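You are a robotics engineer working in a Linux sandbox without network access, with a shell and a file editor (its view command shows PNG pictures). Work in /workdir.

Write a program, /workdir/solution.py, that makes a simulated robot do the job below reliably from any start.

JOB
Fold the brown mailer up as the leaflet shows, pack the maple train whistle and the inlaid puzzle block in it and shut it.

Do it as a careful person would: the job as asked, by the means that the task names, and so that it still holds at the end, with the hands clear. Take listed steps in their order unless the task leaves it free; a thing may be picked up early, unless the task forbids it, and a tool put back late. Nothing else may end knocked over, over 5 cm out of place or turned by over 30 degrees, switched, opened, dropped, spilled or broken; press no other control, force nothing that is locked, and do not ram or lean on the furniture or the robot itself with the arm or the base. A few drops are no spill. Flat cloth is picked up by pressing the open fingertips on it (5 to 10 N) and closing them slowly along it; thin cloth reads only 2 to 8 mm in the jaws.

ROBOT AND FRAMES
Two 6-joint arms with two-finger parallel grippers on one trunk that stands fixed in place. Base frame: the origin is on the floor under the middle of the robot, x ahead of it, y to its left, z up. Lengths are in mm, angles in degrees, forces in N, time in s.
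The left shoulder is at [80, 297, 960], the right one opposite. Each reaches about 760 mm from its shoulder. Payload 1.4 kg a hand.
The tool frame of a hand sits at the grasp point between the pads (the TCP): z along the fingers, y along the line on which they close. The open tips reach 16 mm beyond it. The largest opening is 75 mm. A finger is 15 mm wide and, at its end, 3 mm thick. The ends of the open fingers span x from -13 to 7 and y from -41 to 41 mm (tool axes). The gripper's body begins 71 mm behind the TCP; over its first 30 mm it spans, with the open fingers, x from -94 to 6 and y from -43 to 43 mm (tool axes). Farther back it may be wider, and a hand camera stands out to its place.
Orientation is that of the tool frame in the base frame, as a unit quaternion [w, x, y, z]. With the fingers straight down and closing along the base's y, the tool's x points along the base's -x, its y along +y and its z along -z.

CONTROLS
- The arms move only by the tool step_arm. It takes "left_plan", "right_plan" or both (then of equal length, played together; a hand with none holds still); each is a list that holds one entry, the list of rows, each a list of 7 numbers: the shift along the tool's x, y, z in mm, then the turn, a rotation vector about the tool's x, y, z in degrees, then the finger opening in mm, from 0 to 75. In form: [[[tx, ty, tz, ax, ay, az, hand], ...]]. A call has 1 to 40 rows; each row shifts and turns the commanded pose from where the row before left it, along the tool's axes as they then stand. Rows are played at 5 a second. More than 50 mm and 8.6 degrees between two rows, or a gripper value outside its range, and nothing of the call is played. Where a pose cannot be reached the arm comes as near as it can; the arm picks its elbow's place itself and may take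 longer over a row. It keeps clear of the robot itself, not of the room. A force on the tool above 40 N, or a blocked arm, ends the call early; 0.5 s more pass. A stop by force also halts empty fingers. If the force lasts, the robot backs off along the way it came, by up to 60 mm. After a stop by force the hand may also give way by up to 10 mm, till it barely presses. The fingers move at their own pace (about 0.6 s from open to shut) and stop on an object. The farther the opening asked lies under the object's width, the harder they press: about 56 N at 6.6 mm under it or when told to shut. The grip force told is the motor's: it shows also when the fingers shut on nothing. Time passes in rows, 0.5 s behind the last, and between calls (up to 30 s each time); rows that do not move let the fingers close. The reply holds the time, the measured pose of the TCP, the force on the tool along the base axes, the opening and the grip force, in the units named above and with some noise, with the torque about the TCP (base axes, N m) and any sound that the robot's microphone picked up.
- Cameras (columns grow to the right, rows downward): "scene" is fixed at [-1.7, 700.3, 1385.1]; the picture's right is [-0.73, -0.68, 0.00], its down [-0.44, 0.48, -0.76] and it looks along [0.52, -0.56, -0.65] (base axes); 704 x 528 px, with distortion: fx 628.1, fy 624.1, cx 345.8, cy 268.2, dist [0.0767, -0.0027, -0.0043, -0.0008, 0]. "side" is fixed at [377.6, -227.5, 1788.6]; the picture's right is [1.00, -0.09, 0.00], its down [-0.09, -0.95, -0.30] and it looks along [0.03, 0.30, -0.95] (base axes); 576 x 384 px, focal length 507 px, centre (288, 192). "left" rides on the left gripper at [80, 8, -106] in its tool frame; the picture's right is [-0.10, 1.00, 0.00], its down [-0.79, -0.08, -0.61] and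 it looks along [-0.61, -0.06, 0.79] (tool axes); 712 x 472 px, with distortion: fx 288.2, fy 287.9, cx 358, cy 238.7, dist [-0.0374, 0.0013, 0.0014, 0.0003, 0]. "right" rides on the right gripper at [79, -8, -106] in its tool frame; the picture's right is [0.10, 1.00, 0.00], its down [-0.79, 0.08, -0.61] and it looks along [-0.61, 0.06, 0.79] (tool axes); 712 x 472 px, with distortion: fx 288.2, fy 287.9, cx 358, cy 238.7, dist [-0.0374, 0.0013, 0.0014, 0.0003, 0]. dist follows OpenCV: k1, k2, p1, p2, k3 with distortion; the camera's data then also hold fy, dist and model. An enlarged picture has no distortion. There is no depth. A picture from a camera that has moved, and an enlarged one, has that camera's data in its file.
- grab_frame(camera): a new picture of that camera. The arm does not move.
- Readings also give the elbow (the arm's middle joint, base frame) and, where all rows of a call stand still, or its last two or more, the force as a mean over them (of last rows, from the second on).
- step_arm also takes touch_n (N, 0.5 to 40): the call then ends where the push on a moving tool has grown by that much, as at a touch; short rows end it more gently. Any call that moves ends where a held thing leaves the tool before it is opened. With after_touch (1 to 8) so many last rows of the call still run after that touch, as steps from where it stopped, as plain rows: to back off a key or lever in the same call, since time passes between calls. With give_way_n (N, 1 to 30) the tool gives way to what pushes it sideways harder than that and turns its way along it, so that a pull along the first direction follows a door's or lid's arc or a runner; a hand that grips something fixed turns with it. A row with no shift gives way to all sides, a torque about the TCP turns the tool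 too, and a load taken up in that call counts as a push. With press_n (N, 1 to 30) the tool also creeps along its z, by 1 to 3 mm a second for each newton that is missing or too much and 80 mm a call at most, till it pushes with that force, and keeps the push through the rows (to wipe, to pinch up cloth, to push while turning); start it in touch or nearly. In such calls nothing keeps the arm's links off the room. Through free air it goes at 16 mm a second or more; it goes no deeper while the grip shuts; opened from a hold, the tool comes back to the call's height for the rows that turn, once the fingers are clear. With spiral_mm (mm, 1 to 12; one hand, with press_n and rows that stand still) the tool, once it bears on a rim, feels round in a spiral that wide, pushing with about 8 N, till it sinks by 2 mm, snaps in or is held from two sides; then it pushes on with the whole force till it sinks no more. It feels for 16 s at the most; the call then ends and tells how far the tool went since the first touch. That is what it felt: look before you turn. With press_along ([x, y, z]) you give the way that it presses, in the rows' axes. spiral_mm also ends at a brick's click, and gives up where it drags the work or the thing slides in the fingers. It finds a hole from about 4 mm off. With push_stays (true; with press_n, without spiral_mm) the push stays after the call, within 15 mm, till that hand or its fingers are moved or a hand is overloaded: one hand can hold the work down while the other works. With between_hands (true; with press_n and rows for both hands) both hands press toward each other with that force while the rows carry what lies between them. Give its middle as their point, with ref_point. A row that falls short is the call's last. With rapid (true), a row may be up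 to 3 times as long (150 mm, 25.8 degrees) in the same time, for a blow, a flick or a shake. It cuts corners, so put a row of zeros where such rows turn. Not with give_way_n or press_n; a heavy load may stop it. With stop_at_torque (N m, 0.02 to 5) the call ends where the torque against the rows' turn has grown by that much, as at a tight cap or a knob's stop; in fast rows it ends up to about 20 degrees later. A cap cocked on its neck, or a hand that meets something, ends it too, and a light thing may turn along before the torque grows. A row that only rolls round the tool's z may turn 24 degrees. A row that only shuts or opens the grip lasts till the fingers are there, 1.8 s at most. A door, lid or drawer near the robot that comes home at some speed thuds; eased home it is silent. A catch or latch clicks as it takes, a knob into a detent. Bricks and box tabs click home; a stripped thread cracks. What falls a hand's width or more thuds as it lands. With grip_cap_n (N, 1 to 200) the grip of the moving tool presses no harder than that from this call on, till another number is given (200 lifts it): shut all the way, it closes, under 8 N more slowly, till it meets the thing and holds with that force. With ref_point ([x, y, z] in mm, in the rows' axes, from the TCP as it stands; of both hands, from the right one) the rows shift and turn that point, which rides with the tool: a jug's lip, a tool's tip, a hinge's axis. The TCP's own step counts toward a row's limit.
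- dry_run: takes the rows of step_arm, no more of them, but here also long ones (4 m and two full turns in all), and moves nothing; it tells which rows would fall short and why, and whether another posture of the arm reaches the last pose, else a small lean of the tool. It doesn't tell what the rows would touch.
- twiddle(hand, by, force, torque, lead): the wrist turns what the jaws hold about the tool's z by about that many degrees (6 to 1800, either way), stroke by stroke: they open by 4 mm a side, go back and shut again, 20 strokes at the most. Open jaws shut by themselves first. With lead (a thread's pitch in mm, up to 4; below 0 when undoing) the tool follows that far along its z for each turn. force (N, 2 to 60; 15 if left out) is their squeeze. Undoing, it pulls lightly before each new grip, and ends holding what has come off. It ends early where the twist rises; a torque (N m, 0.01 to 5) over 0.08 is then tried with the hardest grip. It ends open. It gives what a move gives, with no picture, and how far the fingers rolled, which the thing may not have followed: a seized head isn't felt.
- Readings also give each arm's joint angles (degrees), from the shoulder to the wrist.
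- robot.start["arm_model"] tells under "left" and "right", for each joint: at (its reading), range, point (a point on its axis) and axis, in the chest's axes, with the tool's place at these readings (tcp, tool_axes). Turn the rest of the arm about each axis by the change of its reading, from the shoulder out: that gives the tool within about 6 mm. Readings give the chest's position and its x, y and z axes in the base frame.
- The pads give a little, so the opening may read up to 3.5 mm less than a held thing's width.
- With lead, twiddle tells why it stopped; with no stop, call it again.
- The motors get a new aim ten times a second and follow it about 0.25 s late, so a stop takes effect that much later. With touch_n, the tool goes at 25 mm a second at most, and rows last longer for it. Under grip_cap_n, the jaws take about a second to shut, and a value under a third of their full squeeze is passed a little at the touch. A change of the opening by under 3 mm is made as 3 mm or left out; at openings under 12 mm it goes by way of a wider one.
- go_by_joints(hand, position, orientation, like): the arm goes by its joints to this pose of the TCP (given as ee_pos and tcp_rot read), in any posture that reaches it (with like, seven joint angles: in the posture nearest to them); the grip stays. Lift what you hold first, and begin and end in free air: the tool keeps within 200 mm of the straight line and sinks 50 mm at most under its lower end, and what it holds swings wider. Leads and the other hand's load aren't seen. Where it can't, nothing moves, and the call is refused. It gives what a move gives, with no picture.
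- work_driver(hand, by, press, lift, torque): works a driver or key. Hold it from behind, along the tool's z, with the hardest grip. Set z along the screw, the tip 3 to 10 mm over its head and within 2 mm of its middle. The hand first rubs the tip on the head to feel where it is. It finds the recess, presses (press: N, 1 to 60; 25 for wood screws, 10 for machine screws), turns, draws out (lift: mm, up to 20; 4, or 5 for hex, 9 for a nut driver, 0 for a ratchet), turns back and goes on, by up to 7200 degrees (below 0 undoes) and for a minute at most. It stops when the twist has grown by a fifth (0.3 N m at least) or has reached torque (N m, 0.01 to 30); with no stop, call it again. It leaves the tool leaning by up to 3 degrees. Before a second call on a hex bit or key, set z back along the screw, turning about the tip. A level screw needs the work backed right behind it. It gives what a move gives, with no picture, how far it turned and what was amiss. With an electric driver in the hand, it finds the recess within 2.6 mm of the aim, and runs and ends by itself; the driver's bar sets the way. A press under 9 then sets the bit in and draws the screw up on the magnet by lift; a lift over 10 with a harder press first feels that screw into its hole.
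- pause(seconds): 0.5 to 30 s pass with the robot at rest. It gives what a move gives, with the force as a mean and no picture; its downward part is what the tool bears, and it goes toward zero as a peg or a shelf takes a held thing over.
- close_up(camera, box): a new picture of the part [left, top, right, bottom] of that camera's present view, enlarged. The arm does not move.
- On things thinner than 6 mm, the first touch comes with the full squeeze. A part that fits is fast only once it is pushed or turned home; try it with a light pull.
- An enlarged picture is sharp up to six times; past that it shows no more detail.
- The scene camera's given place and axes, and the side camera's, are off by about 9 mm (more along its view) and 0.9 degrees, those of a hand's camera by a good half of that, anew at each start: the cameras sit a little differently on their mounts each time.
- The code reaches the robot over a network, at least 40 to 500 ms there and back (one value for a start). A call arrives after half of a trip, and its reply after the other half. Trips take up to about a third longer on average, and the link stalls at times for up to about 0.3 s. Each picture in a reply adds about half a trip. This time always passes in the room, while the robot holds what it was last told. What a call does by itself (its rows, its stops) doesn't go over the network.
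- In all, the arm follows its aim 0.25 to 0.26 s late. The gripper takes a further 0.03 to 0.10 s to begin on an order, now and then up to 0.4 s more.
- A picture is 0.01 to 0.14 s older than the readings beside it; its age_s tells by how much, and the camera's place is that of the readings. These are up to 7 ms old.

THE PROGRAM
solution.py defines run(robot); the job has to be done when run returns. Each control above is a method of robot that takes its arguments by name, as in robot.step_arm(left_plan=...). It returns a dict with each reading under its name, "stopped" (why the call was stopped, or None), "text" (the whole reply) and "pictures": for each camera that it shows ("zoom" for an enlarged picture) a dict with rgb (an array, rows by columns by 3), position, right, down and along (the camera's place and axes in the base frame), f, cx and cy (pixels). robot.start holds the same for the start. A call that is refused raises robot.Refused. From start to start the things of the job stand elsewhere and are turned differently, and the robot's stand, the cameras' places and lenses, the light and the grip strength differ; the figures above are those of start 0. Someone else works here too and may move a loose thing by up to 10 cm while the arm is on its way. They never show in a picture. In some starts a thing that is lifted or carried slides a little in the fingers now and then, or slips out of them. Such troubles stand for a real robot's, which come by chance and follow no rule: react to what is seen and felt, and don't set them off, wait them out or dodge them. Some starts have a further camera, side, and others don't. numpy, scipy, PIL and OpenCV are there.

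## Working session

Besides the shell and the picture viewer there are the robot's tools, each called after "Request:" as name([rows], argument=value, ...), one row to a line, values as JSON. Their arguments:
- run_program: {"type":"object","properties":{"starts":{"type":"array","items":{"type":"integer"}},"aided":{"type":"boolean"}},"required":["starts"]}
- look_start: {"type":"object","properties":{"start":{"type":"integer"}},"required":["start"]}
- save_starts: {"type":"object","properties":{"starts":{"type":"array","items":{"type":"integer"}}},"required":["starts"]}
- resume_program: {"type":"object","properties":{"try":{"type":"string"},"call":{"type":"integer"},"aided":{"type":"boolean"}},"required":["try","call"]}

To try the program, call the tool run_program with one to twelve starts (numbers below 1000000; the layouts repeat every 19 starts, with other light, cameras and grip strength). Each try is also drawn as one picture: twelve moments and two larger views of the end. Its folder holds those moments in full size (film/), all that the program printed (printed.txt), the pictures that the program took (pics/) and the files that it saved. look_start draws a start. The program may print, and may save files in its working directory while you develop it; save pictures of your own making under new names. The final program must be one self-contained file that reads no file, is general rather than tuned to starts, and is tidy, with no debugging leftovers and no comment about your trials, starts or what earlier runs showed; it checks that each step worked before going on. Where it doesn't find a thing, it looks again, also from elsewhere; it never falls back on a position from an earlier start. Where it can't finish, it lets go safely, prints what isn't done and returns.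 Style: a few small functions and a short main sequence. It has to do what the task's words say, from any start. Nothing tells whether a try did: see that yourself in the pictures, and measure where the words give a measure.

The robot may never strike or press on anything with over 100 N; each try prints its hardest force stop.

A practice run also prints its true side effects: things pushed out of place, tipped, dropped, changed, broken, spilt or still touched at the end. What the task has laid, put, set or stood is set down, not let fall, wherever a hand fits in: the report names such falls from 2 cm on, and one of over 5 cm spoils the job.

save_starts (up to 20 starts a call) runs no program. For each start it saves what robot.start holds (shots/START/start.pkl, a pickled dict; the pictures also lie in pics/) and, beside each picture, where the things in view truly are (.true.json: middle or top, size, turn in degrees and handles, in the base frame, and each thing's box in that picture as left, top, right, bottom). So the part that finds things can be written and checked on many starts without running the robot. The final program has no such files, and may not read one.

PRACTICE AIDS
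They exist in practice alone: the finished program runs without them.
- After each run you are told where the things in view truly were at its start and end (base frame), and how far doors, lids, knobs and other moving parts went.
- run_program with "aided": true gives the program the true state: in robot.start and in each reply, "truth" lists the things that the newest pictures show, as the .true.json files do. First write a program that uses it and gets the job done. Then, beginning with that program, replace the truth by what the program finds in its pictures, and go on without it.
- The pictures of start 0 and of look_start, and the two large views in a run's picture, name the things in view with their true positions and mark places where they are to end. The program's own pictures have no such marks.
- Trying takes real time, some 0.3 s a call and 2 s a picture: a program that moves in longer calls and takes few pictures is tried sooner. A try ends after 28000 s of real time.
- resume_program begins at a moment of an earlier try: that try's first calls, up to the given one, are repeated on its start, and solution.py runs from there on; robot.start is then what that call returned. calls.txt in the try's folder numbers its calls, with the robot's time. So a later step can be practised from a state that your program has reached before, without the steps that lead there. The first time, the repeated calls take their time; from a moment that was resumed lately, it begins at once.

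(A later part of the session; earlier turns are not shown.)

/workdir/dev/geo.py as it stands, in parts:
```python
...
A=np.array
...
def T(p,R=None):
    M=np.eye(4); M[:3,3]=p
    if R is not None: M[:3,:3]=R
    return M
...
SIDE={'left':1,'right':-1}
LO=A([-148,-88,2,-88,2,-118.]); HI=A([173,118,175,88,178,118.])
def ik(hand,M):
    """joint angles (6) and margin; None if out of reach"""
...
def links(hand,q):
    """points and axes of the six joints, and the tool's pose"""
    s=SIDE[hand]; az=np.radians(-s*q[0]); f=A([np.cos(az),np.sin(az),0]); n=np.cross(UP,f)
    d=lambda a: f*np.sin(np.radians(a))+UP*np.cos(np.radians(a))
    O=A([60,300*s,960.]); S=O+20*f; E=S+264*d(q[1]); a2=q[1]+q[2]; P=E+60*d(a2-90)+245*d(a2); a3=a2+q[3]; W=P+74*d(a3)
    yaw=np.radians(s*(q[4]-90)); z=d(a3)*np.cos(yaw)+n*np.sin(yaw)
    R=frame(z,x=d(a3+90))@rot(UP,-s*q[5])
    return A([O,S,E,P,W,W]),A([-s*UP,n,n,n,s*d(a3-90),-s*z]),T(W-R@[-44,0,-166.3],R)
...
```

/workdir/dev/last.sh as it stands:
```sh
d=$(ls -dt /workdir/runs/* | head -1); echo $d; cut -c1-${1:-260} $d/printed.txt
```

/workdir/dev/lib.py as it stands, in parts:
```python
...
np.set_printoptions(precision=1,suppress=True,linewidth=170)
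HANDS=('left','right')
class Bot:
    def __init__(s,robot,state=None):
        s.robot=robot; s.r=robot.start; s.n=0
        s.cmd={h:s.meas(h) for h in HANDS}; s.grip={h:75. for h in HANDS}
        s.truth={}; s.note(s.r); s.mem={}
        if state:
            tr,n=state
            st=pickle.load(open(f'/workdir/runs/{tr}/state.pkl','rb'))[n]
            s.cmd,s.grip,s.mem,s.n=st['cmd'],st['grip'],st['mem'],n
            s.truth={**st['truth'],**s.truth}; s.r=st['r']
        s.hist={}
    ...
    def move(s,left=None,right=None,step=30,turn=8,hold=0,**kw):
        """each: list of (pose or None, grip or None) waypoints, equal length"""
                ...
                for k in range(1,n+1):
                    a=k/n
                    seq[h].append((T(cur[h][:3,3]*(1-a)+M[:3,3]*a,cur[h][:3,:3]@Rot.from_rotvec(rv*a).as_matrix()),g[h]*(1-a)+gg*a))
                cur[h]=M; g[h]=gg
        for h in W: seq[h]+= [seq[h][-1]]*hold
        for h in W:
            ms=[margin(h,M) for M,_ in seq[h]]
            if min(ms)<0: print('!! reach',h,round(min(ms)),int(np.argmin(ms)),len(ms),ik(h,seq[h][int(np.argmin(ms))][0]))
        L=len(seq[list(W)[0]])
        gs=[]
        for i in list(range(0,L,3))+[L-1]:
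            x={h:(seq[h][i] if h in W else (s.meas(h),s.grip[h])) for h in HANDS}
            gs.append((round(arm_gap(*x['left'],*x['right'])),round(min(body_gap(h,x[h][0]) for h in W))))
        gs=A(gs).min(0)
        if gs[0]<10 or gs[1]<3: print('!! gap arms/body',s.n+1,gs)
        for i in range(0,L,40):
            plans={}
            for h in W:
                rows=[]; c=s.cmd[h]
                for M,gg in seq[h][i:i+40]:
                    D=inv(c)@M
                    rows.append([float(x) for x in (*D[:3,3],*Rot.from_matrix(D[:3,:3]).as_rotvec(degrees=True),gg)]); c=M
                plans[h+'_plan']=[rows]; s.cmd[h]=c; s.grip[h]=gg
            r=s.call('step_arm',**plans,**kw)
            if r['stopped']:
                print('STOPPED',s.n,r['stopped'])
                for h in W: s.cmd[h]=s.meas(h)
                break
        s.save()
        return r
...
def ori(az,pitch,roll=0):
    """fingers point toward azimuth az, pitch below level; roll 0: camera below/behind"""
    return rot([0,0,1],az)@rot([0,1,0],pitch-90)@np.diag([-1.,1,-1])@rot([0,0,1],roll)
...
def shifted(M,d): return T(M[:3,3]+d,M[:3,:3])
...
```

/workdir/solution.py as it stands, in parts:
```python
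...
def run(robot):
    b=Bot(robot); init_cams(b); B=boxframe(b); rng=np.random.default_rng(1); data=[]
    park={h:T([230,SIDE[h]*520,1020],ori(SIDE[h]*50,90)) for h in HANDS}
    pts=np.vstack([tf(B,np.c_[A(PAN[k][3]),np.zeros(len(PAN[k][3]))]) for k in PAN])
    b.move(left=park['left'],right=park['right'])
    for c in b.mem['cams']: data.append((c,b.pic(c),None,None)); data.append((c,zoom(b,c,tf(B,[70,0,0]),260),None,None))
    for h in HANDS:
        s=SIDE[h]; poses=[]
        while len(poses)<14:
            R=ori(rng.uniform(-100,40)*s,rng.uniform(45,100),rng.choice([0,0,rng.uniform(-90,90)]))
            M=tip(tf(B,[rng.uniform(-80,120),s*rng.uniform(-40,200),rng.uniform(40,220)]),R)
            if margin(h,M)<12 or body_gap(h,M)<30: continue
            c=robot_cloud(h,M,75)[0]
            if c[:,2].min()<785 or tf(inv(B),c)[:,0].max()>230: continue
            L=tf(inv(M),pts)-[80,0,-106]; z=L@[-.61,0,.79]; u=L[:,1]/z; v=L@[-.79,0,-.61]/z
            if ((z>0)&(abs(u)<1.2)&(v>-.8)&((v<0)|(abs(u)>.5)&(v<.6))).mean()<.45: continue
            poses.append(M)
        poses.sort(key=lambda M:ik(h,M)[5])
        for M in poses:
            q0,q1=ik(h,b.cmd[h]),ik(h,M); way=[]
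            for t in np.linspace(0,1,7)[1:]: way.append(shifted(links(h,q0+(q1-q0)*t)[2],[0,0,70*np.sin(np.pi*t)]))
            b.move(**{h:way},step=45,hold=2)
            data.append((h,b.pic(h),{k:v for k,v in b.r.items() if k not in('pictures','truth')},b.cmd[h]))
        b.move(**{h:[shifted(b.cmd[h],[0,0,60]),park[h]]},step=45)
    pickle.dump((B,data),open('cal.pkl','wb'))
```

View /workdir/my/m.png

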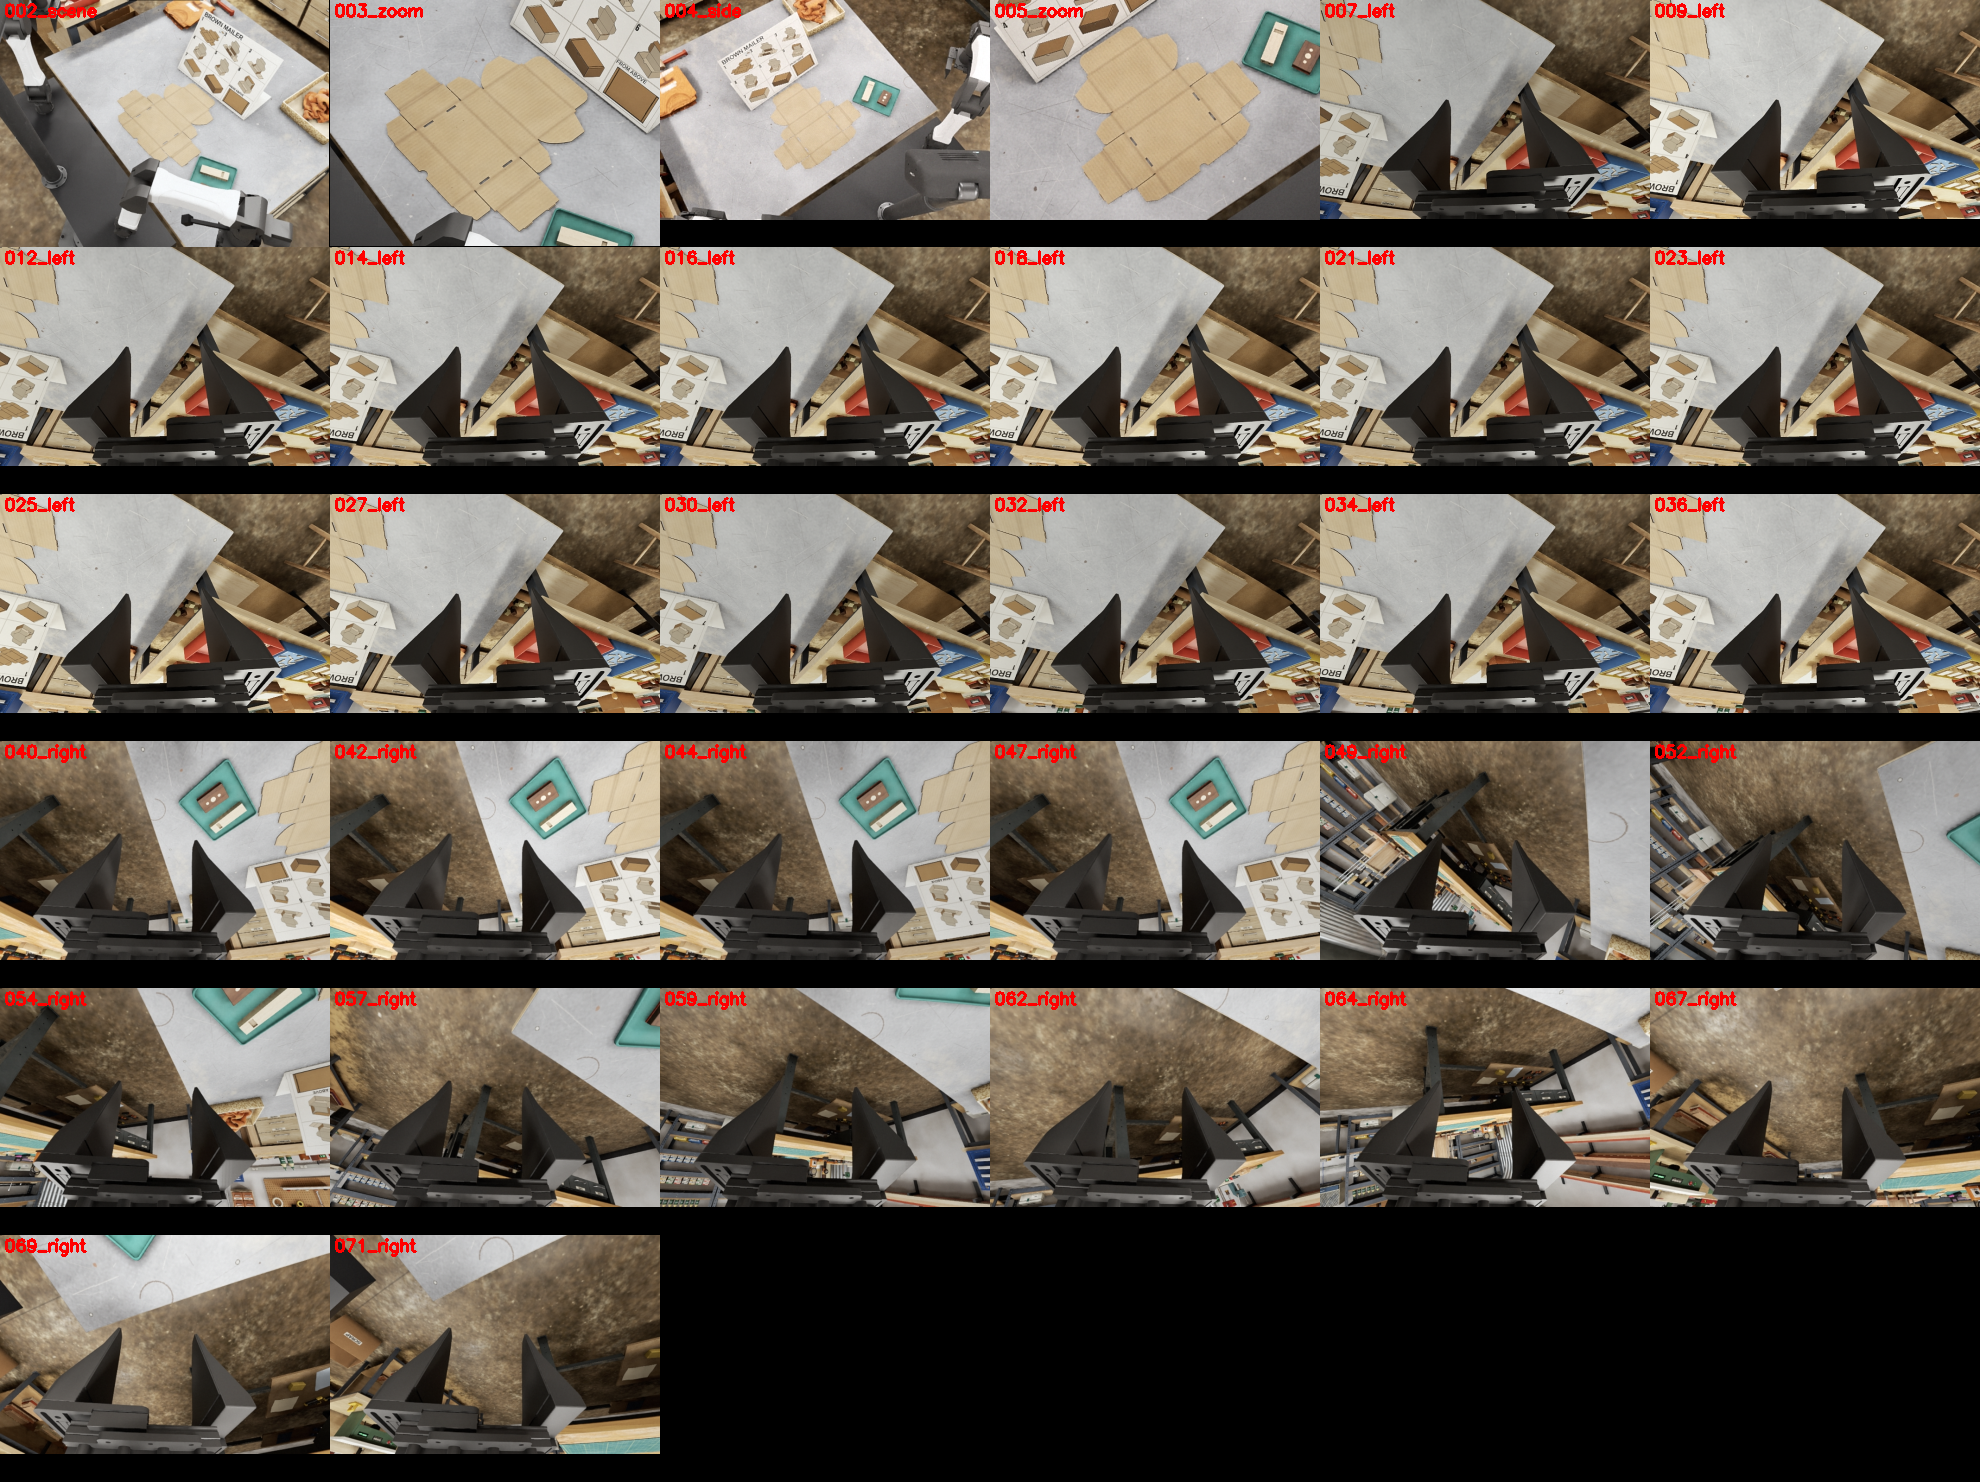

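```bash
cd /workdir; python3 - <<'E'
import re
s=open('dev/lib.py').read()
s=s.replace("HANDS=('left','right')","""HANDS=('left','right')
import builtins
def print(*a,**k):
    with open('log.txt','a') as f: builtins.print(*a,file=f)
def say(*a): print(*a); builtins.print(*a)
def reachable(h,M):
    q=ik(h,M)
    if q is None: return None
    qc=np.clip(q,LO+1,HI-1)
    return M if np.allclose(q,qc) else links(h,qc)[2]
""")
s=s.replace("""            if r['stopped']:
                print('STOPPED',s.n,r['stopped'])""","""            if r['stopped'] or 'out of reach' in r['text']:
                say('STOPPED',s.n,r['stopped'])""")
s=s.replace("""        L=len(seq[list(W)[0]])""","""            seq[h]=[(M if ik(h,M) is None else reachable(h,M),g_) for M,g_ in seq[h]]
        L=len(seq[list(W)[0]])""")
s+='''
def jway(b,h,M,n=6,lift=0):
    q0,q1=ik(h,b.cmd[h]),ik(h,M)
    return [shifted(links(h,q0+(q1-q0)*t)[2],[0,0,lift*np.sin(np.pi*t)]) for t in np.linspace(0,1,n+1)[1:]]
def parked(h): return links(h,A([-45,-15,110,70,90,0.]))[2]
'''
open('dev/lib.py','w').write(s)
open('dev/last.sh','w').write('''d=$(ls -dt /workdir/runs/${2}* | head -1); echo $d; cut -c1-${1:-200} $d/log.txt\n''')
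s=open('solution.py').read()
s=s.replace("park={h:T([230,SIDE[h]*520,1020],ori(SIDE[h]*50,90)) for h in HANDS}","park={h:parked(h) for h in HANDS}")
s=s.replace("b.move(left=park['left'],right=park['right'])","b.move(**{h:jway(b,h,park[h]) for h in HANDS})")
s=s.replace("""            q0,q1=ik(h,b.cmd[h]),ik(h,M); way=[]
            for t in np.linspace(0,1,7)[1:]: way.append(shifted(links(h,q0+(q1-q0)*t)[2],[0,0,70*np.sin(np.pi*t)]))
""","            way=jway(b,h,M,lift=50)\n").replace("[shifted(b.cmd[h],[0,0,60]),park[h]]","jway(b,h,park[h],lift=50)").replace("b.cmd[h]))\n        b.move","(b.cmd[h],way[-2])))\n        b.move").replace("rng.uniform(45,100)","rng.uniform(55,105)")
open('solution.py','w').write(s)
E
cat solution.py; cd dev; python3 -c "
from lib import *
import builtins
builtins.print(parked('left'),parked('right'))"
```

```text
import sys; sys.path.insert(0,'/workdir/dev')
from lib import *
def run(robot):
    b=Bot(robot); init_cams(b); B=boxframe(b); rng=np.random.default_rng(1); data=[]
    park={h:parked(h) for h in HANDS}
    pts=np.vstack([tf(B,np.c_[A(PAN[k][3]),np.zeros(len(PAN[k][3]))]) for k in PAN])
    b.move(**{h:jway(b,h,park[h]) for h in HANDS})
    for c in b.mem['cams']: data.append((c,b.pic(c),None,None)); data.append((c,zoom(b,c,tf(B,[70,0,0]),260),None,None))
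    for h in HANDS:
        s=SIDE[h]; poses=[]
        while len(poses)<14:
            R=ori(rng.uniform(-100,40)*s,rng.uniform(55,105),rng.choice([0,0,rng.uniform(-90,90)]))
            M=tip(tf(B,[rng.uniform(-80,120),s*rng.uniform(-40,200),rng.uniform(40,220)]),R)
            if margin(h,M)<12 or body_gap(h,M)<30: continue
            c=robot_cloud(h,M,75)[0]
            if c[:,2].min()<785 or tf(inv(B),c)[:,0].max()>230: continue
            L=tf(inv(M),pts)-[80,0,-106]; z=L@[-.61,0,.79]; u=L[:,1]/z; v=L@[-.79,0,-.61]/z
            if ((z>0)&(abs(u)<1.2)&(v>-.8)&((v<0)|(abs(u)>.5)&(v<.6))).mean()<.45: continue
            poses.append(M)
        poses.sort(key=lambda M:ik(h,M)[5])
        for M in poses:
            way=jway(b,h,M,lift=50)
            b.move(**{h:way},step=45,hold=2)
            data.append((h,b.pic(h),{k:v for k,v in b.r.items() if k not in('pictures','truth')},(b.cmd[h],way[-2])))
        b.move(**{h:jway(b,h,park[h],lift=50)},step=45)
    pickle.dump((B,data),open('cal.pkl','wb'))
[[  -0.7   -0.7    0.2  216. ]
 [  -0.7    0.7    0.2  456. ]
 [  -0.3    0.    -1.  1009.9]
 [   0.     0.     0.     1. ]] [[  -0.7    0.7    0.2  216. ]
 [   0.7    0.7   -0.2 -456. ]
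 [  -0.3    0.    -1.  1009.9]
 [   0.     0.     0.     1. ]]
```

Request:
run_program(starts=[15], aided=true)

```text
start 15: the program ran to its end; ended at 95 s after 63 calls; force stops 0; side effects: none; picture: runs/018_start15/film.png
truly, at the start (base frame, mm): brown mailer middle [418.0, 30.0, 741.0], turned -86.0 degrees; maple train whistle middle [463.0, -294.0, 752.0], turned 124.0 degrees; brown mailer inside top [422.0, 31.0, 743.0], turned -86.0 degrees; inlaid puzzle block middle [389.0, -339.0, 752.0], turned 117.0 degrees; order tray middle [425.0, -318.0, 746.0], turned 121.0 degrees; brown mailer right inner wall middle [431.0, -162.0, 741.0], turned to 0.0 degrees (shut 90.0, open 0.0); brown mailer right front ear middle [339.0, -96.0, 741.0], turned to -0.0 degrees (shut 90.0, open 0.0); brown mailer right wall top middle [429.0, -130.0, 741.0], turned to 0.0 degrees (shut 90.0, open 0.0); brown mailer left inner wall middle [405.0, 223.0, 741.0], turned to 0.0 degrees (shut 90.0, open 0.0); brown mailer right outer wall middle [427.0, -97.0, 741.0], turned to -0.0 degrees (shut 90.0, open 0.0); brown mailer left wall top middle [407.0, 191.0, 741.0], turned to 0.0 degrees (shut 90.0, open 0.0); brown mailer left front ear middle [323.0, 145.0, 741.0], turned to -0.0 degrees (shut 90.0, open 0.0); brown mailer left outer wall middle [409.0, 158.0, 741.0], turned to -0.0 degrees (shut 90.0, open 0.0); brown mailer right back ear middle [513.0, -84.0, 741.0], turned to 0.0 degrees (shut 90.0, open 0.0); brown mailer front wall middle [330.0, 24.0, 741.0], turned to 0.0 degrees (shut 90.0, open 0.0); brown mailer left back ear middle [497.0, 157.0, 741.0], turned to 0.0 degrees (shut 90.0, open 0.0)
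truly, at the end (base frame, mm): brown mailer middle [418.0, 30.0, 741.0], turned -86.0 degrees; maple train whistle middle [463.0, -294.0, 752.0], turned 124.0 degrees; brown mailer inside top [422.0, 31.0, 743.0], turned -86.0 degrees; inlaid puzzle block middle [389.0, -339.0, 752.0], turned 117.0 degrees; order tray middle [425.0, -318.0, 746.0], turned 121.0 degrees; brown mailer left inner wall middle [405.0, 223.0, 741.0], turned to 0.0 degrees (shut 90.0, open 0.0); brown mailer left wall top middle [407.0, 191.0, 741.0], turned to 0.0 degrees (shut 90.0, open 0.0); brown mailer left front ear middle [323.0, 145.0, 741.0], turned to -0.0 degrees (shut 90.0, open 0.0)
truly, parts that move: brown mailer right inner wall turns from 90 (shut) to 0 (open) degrees: 0 at the start, 0 to 0 on the way, 0 at the end; brown mailer right front ear turns from 90 (shut) to 0 (open) degrees: -0 at the start, -0 to -0 on the way, -0 at the end; brown mailer right wall top turns from 90 (shut) to 0 (open) degrees: 0 at the start, 0 to 0 on the way, 0 at the end; brown mailer left inner wall turns from 90 (shut) to 0 (open) degrees: 0 at the start, 0 to 0 on the way, 0 at the end; brown mailer right outer wall turns from 90 (shut) to 0 (open) degrees: -0 at the start, -0 to -0 on the way, -0 at the end; brown mailer left wall top turns from 90 (shut) to 0 (open) degrees: 0 at the start, 0 to 0 on the way, 0 at the end; brown mailer left front ear turns from 90 (shut) to 0 (open) degrees: -0 at the start, -0 to -0 on the way, -0 at the end; brown mailer left outer wall turns from 90 (shut) to 0 (open) degrees: -0 at the start, -0 to -0 on the way, -0 at the end
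```

Request:
run_program(starts=[1,9,14], aided=true)

```text
start 1: the program ran to its end; ended at 115 s after 63 calls; force stops 0; side effects: none; picture: runs/019_start1/film.png
truly, at the start (base frame, mm): brown mailer middle [330.0, 99.0, 741.0], turned -103.0 degrees; maple train whistle middle [310.0, -261.0, 752.0], turned 172.0 degrees; brown mailer inside top [334.0, 98.0, 743.0], turned -103.0 degrees; inlaid puzzle block middle [293.0, -346.0, 752.0], turned 165.0 degrees; order tray middle [302.0, -305.0, 746.0], turned 169.0 degrees; brown mailer front wall middle [244.0, 118.0, 741.0], turned to 0.0 degrees (shut 90.0, open 0.0); brown mailer back wall middle [417.0, 80.0, 741.0], turned to -0.0 degrees (shut 90.0, open 0.0); brown mailer right outer wall middle [303.0, -26.0, 741.0], turned to -0.0 degrees (shut 90.0, open 0.0); brown mailer left outer wall middle [358.0, 224.0, 741.0], turned to -0.0 degrees (shut 90.0, open 0.0); brown mailer right front ear middle [219.0, 0.0, 741.0], turned to -0.0 degrees (shut 90.0, open 0.0); brown mailer right inner wall middle [289.0, -89.0, 741.0], turned to 0.0 degrees (shut 90.0, open 0.0); brown mailer right back ear middle [389.0, -38.0, 741.0], turned to 0.0 degrees (shut 90.0, open 0.0); brown mailer right wall top middle [296.0, -58.0, 741.0], turned to 0.0 degrees (shut 90.0, open 0.0); brown mailer left front ear middle [272.0, 236.0, 741.0], turned to -0.0 degrees (shut 90.0, open 0.0); brown mailer left back ear middle [442.0, 199.0, 741.0], turned to 0.0 degrees (shut 90.0, open 0.0); brown mailer left wall top middle [365.0, 256.0, 741.0], turned to 0.0 degrees (shut 90.0, open 0.0)
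truly, at the end (base frame, mm): brown mailer middle [330.0, 99.0, 741.0], turned -103.0 degrees; maple train whistle middle [310.0, -261.0, 752.0], turned 172.0 degrees; brown mailer inside top [334.0, 98.0, 743.0], turned -103.0 degrees; inlaid puzzle block middle [293.0, -346.0, 752.0], turned 165.0 degrees; order tray middle [302.0, -305.0, 746.0], turned 169.0 degrees; brown mailer left front ear middle [272.0, 236.0, 741.0], turned to -0.0 degrees (shut 90.0, open 0.0); brown mailer left inner wall middle [372.0, 288.0, 741.0], turned to 0.0 degrees (shut 90.0, open 0.0); brown mailer left wall top middle [365.0, 256.0, 741.0], turned to 0.0 degrees (shut 90.0, open 0.0); brown mailer left outer wall middle [358.0, 224.0, 741.0], turned to -0.0 degrees (shut 90.0, open 0.0); brown mailer front wall middle [244.0, 118.0, 741.0], turned to 0.0 degrees (shut 90.0, open 0.0); brown mailer left back ear middle [442.0, 199.0, 741.0], turned to 0.0 degrees (shut 90.0, open 0.0)
truly, parts that move: brown mailer front wall turns from 90 (shut) to 0 (open) degrees: 0 at the start, 0 to 0 on the way, 0 at the end; brown mailer back wall turns from 90 (shut) to 0 (open) degrees: -0 at the start, -0 to -0 on the way, -0 at the end; brown mailer right outer wall turns from 90 (shut) to 0 (open) degrees: -0 at the start, -0 to -0 on the way, -0 at the end; brown mailer left outer wall turns from 90 (shut) to 0 (open) degrees: -0 at the start, -0 to -0 on the way, -0 at the end; brown mailer right front ear turns from 90 (shut) to 0 (open) degrees: -0 at the start, -0 to -0 on the way, -0 at the end; brown mailer right inner wall turns from 90 (shut) to 0 (open) degrees: 0 at the start, 0 to 0 on the way, 0 at the end; brown mailer right back ear turns from 90 (shut) to 0 (open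) degrees: 0 at the start, 0 to 0 on the way, 0 at the end; brown mailer right wall top turns from 90 (shut) to 0 (open) degrees: 0 at the start, 0 to 0 on the way, 0 at the end

start 9: the program ran to its end; ended at 88 s after 63 calls; force stops 0; side effects: none; picture: runs/019_start9/film.png
truly, at the start (base frame, mm): brown mailer middle [409.0, 166.0, 741.0], turned -82.0 degrees; maple train whistle middle [441.0, -247.0, 752.0], turned -82.0 degrees; brown mailer inside top [413.0, 167.0, 743.0], turned -82.0 degrees; inlaid puzzle block middle [528.0, -239.0, 752.0], turned -89.0 degrees; brown mailer front wall middle [322.0, 154.0, 741.0], turned to 0.0 degrees (shut 90.0, open 0.0); brown mailer right front ear middle [340.0, 34.0, 741.0], turned to -0.0 degrees (shut 90.0, open 0.0); brown mailer left front ear middle [305.0, 274.0, 741.0], turned to -0.0 degrees (shut 90.0, open 0.0); brown mailer right outer wall middle [427.0, 40.0, 741.0], turned to -0.0 degrees (shut 90.0, open 0.0); brown mailer right wall top middle [432.0, 7.0, 741.0], turned to 0.0 degrees (shut 90.0, open 0.0); brown mailer left outer wall middle [390.0, 293.0, 741.0], turned to -0.0 degrees (shut 90.0, open 0.0); brown mailer back wall middle [497.0, 179.0, 741.0], turned to -0.0 degrees (shut 90.0, open 0.0); brown mailer right inner wall middle [437.0, -25.0, 741.0], turned to 0.0 degrees (shut 90.0, open 0.0); brown mailer left wall top middle [386.0, 326.0, 741.0], turned to 0.0 degrees (shut 90.0, open 0.0); brown mailer right back ear middle [513.0, 59.0, 741.0], turned to 0.0 degrees (shut 90.0, open 0.0); brown mailer left inner wall middle [381.0, 357.0, 741.0], turned to 0.0 degrees (shut 90.0, open 0.0); brown mailer left back ear middle [478.0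, 299.0, 741.0], turned to 0.0 degrees (shut 90.0, open 0.0)
truly, at the end (base frame, mm): brown mailer middle [409.0, 166.0, 741.0], turned -82.0 degrees; maple train whistle middle [441.0, -247.0, 752.0], turned -82.0 degrees; brown mailer inside top [413.0, 167.0, 743.0], turned -82.0 degrees; inlaid puzzle block middle [528.0, -239.0, 752.0], turned -89.0 degrees; brown mailer left inner wall middle [381.0, 357.0, 741.0], turned to 0.0 degrees (shut 90.0, open 0.0); brown mailer left front ear middle [305.0, 274.0, 741.0], turned to -0.0 degrees (shut 90.0, open 0.0); brown mailer left wall top middle [386.0, 326.0, 741.0], turned to 0.0 degrees (shut 90.0, open 0.0); brown mailer left outer wall middle [390.0, 293.0, 741.0], turned to -0.0 degrees (shut 90.0, open 0.0); brown mailer left back ear middle [478.0, 299.0, 741.0], turned to 0.0 degrees (shut 90.0, open 0.0); brown mailer front wall middle [322.0, 154.0, 741.0], turned to 0.0 degrees (shut 90.0, open 0.0); order tray middle [486.0, -243.0, 746.0], turned -85.0 degrees
truly, parts that move: brown mailer front wall turns from 90 (shut) to 0 (open) degrees: 0 at the start, 0 to 0 on the way, 0 at the end; brown mailer right front ear turns from 90 (shut) to 0 (open) degrees: -0 at the start, -0 to -0 on the way, -0 at the end; brown mailer left front ear turns from 90 (shut) to 0 (open) degrees: -0 at the start, -0 to -0 on the way, -0 at the end; brown mailer right outer wall turns from 90 (shut) to 0 (open) degrees: -0 at the start, -0 to -0 on the way, -0 at the end; brown mailer right wall top turns from 90 (shut) to 0 (open) degrees: 0 at the start, 0 to 0 on the way, 0 at the end; brown mailer left outer wall turns from 90 (shut) to 0 (open) degrees: -0 at the start, -0 to -0 on the way, -0 at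 the end; brown mailer back wall turns from 90 (shut) to 0 (open) degrees: -0 at the start, -0 to -0 on the way, -0 at the end; brown mailer right inner wall turns from 90 (shut) to 0 (open) degrees: 0 at the start, 0 to 0 on the way, 0 at the end

start 14: the program crashed; ended at 75 s after 58 calls; force stops 0; side effects: none; picture: runs/019_start14/film.png
truly, at the start (base frame, mm): brown mailer middle [303.0, 160.0, 741.0], turned -83.0 degrees; maple train whistle middle [448.0, -312.0, 752.0], turned -37.0 degrees; brown mailer inside top [307.0, 161.0, 743.0], turned -83.0 degrees; inlaid puzzle block middle [504.0, -246.0, 752.0], turned -44.0 degrees; brown mailer right front ear middle [230.0, 30.0, 741.0], turned to -0.0 degrees (shut 90.0, open 0.0); brown mailer right outer wall middle [318.0, 33.0, 741.0], turned to -0.0 degrees (shut 90.0, open 0.0); brown mailer front wall middle [215.0, 150.0, 741.0], turned to -0.0 degrees (shut 90.0, open 0.0); brown mailer right wall top middle [322.0, 1.0, 741.0], turned to 0.0 degrees (shut 90.0, open 0.0); brown mailer right inner wall middle [325.0, -32.0, 741.0], turned to 0.0 degrees (shut 90.0, open 0.0); brown mailer right back ear middle [403.0, 50.0, 741.0], turned to 0.0 degrees (shut 90.0, open 0.0); brown mailer back wall middle [391.0, 171.0, 741.0], turned to -0.0 degrees (shut 90.0, open 0.0); brown mailer left front ear middle [202.0, 270.0, 741.0], turned to -0.0 degrees (shut 90.0, open 0.0); brown mailer left outer wall middle [288.0, 287.0, 741.0], turned to -0.0 degrees (shut 90.0, open 0.0); brown mailer right lid wing middle [491.0, 73.0, 741.0], turned to 0.0 degrees (shut 90.0, open 0.0); brown mailer lid middle [477.0, 181.0, 741.0], turned to -0.0 degrees (shut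 90.0, open 0.0); brown mailer left back ear middle [375.0, 291.0, 741.0], turned to 0.0 degrees (shut 90.0, open 0.0)
truly, at the end (base frame, mm): brown mailer middle [303.0, 160.0, 741.0], turned -83.0 degrees; maple train whistle middle [448.0, -312.0, 752.0], turned -37.0 degrees; brown mailer inside top [307.0, 161.0, 743.0], turned -83.0 degrees; inlaid puzzle block middle [504.0, -246.0, 752.0], turned -44.0 degrees; brown mailer back wall middle [391.0, 171.0, 741.0], turned to -0.0 degrees (shut 90.0, open 0.0); brown mailer left back ear middle [375.0, 291.0, 741.0], turned to 0.0 degrees (shut 90.0, open 0.0); brown mailer lid middle [477.0, 181.0, 741.0], turned to -0.0 degrees (shut 90.0, open 0.0); brown mailer right back ear middle [403.0, 50.0, 741.0], turned to 0.0 degrees (shut 90.0, open 0.0); brown mailer left outer wall middle [288.0, 287.0, 741.0], turned to -0.0 degrees (shut 90.0, open 0.0); brown mailer front wall middle [215.0, 150.0, 741.0], turned to -0.0 degrees (shut 90.0, open 0.0); brown mailer right outer wall middle [318.0, 33.0, 741.0], turned to -0.0 degrees (shut 90.0, open 0.0); brown mailer left wall top middle [284.0, 320.0, 741.0], turned to 0.0 degrees (shut 90.0, open 0.0); brown mailer left lid wing middle [465.0, 289.0, 741.0], turned to 0.0 degrees (shut 90.0, open 0.0); brown mailer right wall top middle [322.0, 1.0, 741.0], turned to 0.0 degrees (shut 90.0, open 0.0); brown mailer right lid wing middle [491.0, 73.0, 741.0], turned to 0.0 degrees (shut 90.0, open 0.0); brown mailer left front ear middle [202.0, 270.0, 741.0], turned to -0.0 degrees (shut 90.0, open 0.0)
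truly, parts that move: brown mailer right front ear turns from 90 (shut) to 0 (open) degrees: -0 at the start, -0 to -0 on the way, -0 at the end; brown mailer right outer wall turns from 90 (shut) to 0 (open) degrees: -0 at the start, -0 to -0 on the way, -0 at the end; brown mailer front wall turns from 90 (shut) to 0 (open) degrees: -0 at the start, -0 to -0 on the way, -0 at the end; brown mailer right wall top turns from 90 (shut) to 0 (open) degrees: 0 at the start, 0 to 0 on the way, 0 at the end; brown mailer right inner wall turns from 90 (shut) to 0 (open) degrees: 0 at the start, 0 to 0 on the way, 0 at the end; brown mailer right back ear turns from 90 (shut) to 0 (open) degrees: 0 at the start, 0 to 0 on the way, 0 at the end; brown mailer back wall turns from 90 (shut) to 0 (open) degrees: -0 at the start, -0 to -0 on the way, -0 at the end; brown mailer left front ear turns from 90 (shut) to 0 (open) degrees: -0 at the start, -0 to -0 on the way, -0 at the end
STOPPED 57 None
Traceback (most recent call last):
  File "solution.py", line 22, in run
    way=jway(b,h,M,lift=50)
  File "/workdir/dev/lib.py", line 144, in jway
    return [shifted(links(h,q0+(q1-q0)*t)[2],[0,0,lift*np.sin(np.pi*t)]) for t in np.linspace(0,1,n+1)[1:]]
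                                ~~^~~
TypeError: unsupported operand type(s) for -: 'float' and 'NoneType'
```

```bash
cd /workdir; cat runs/01[89]*/log.txt | cut -c1-150 | head -20; python3 dev/mont.py 018_start15 -c 6 -w 330 -r 4:
```

```text
!! reach right -99 1 8 None
   >> 57 right hand out of reach, approached as far as the arm can: row 2 (row 2: the arm can't take that pose from this posture; short by 11.0 mm and
STOPPED 57 None
/workdir/runs/018_start15 28
```

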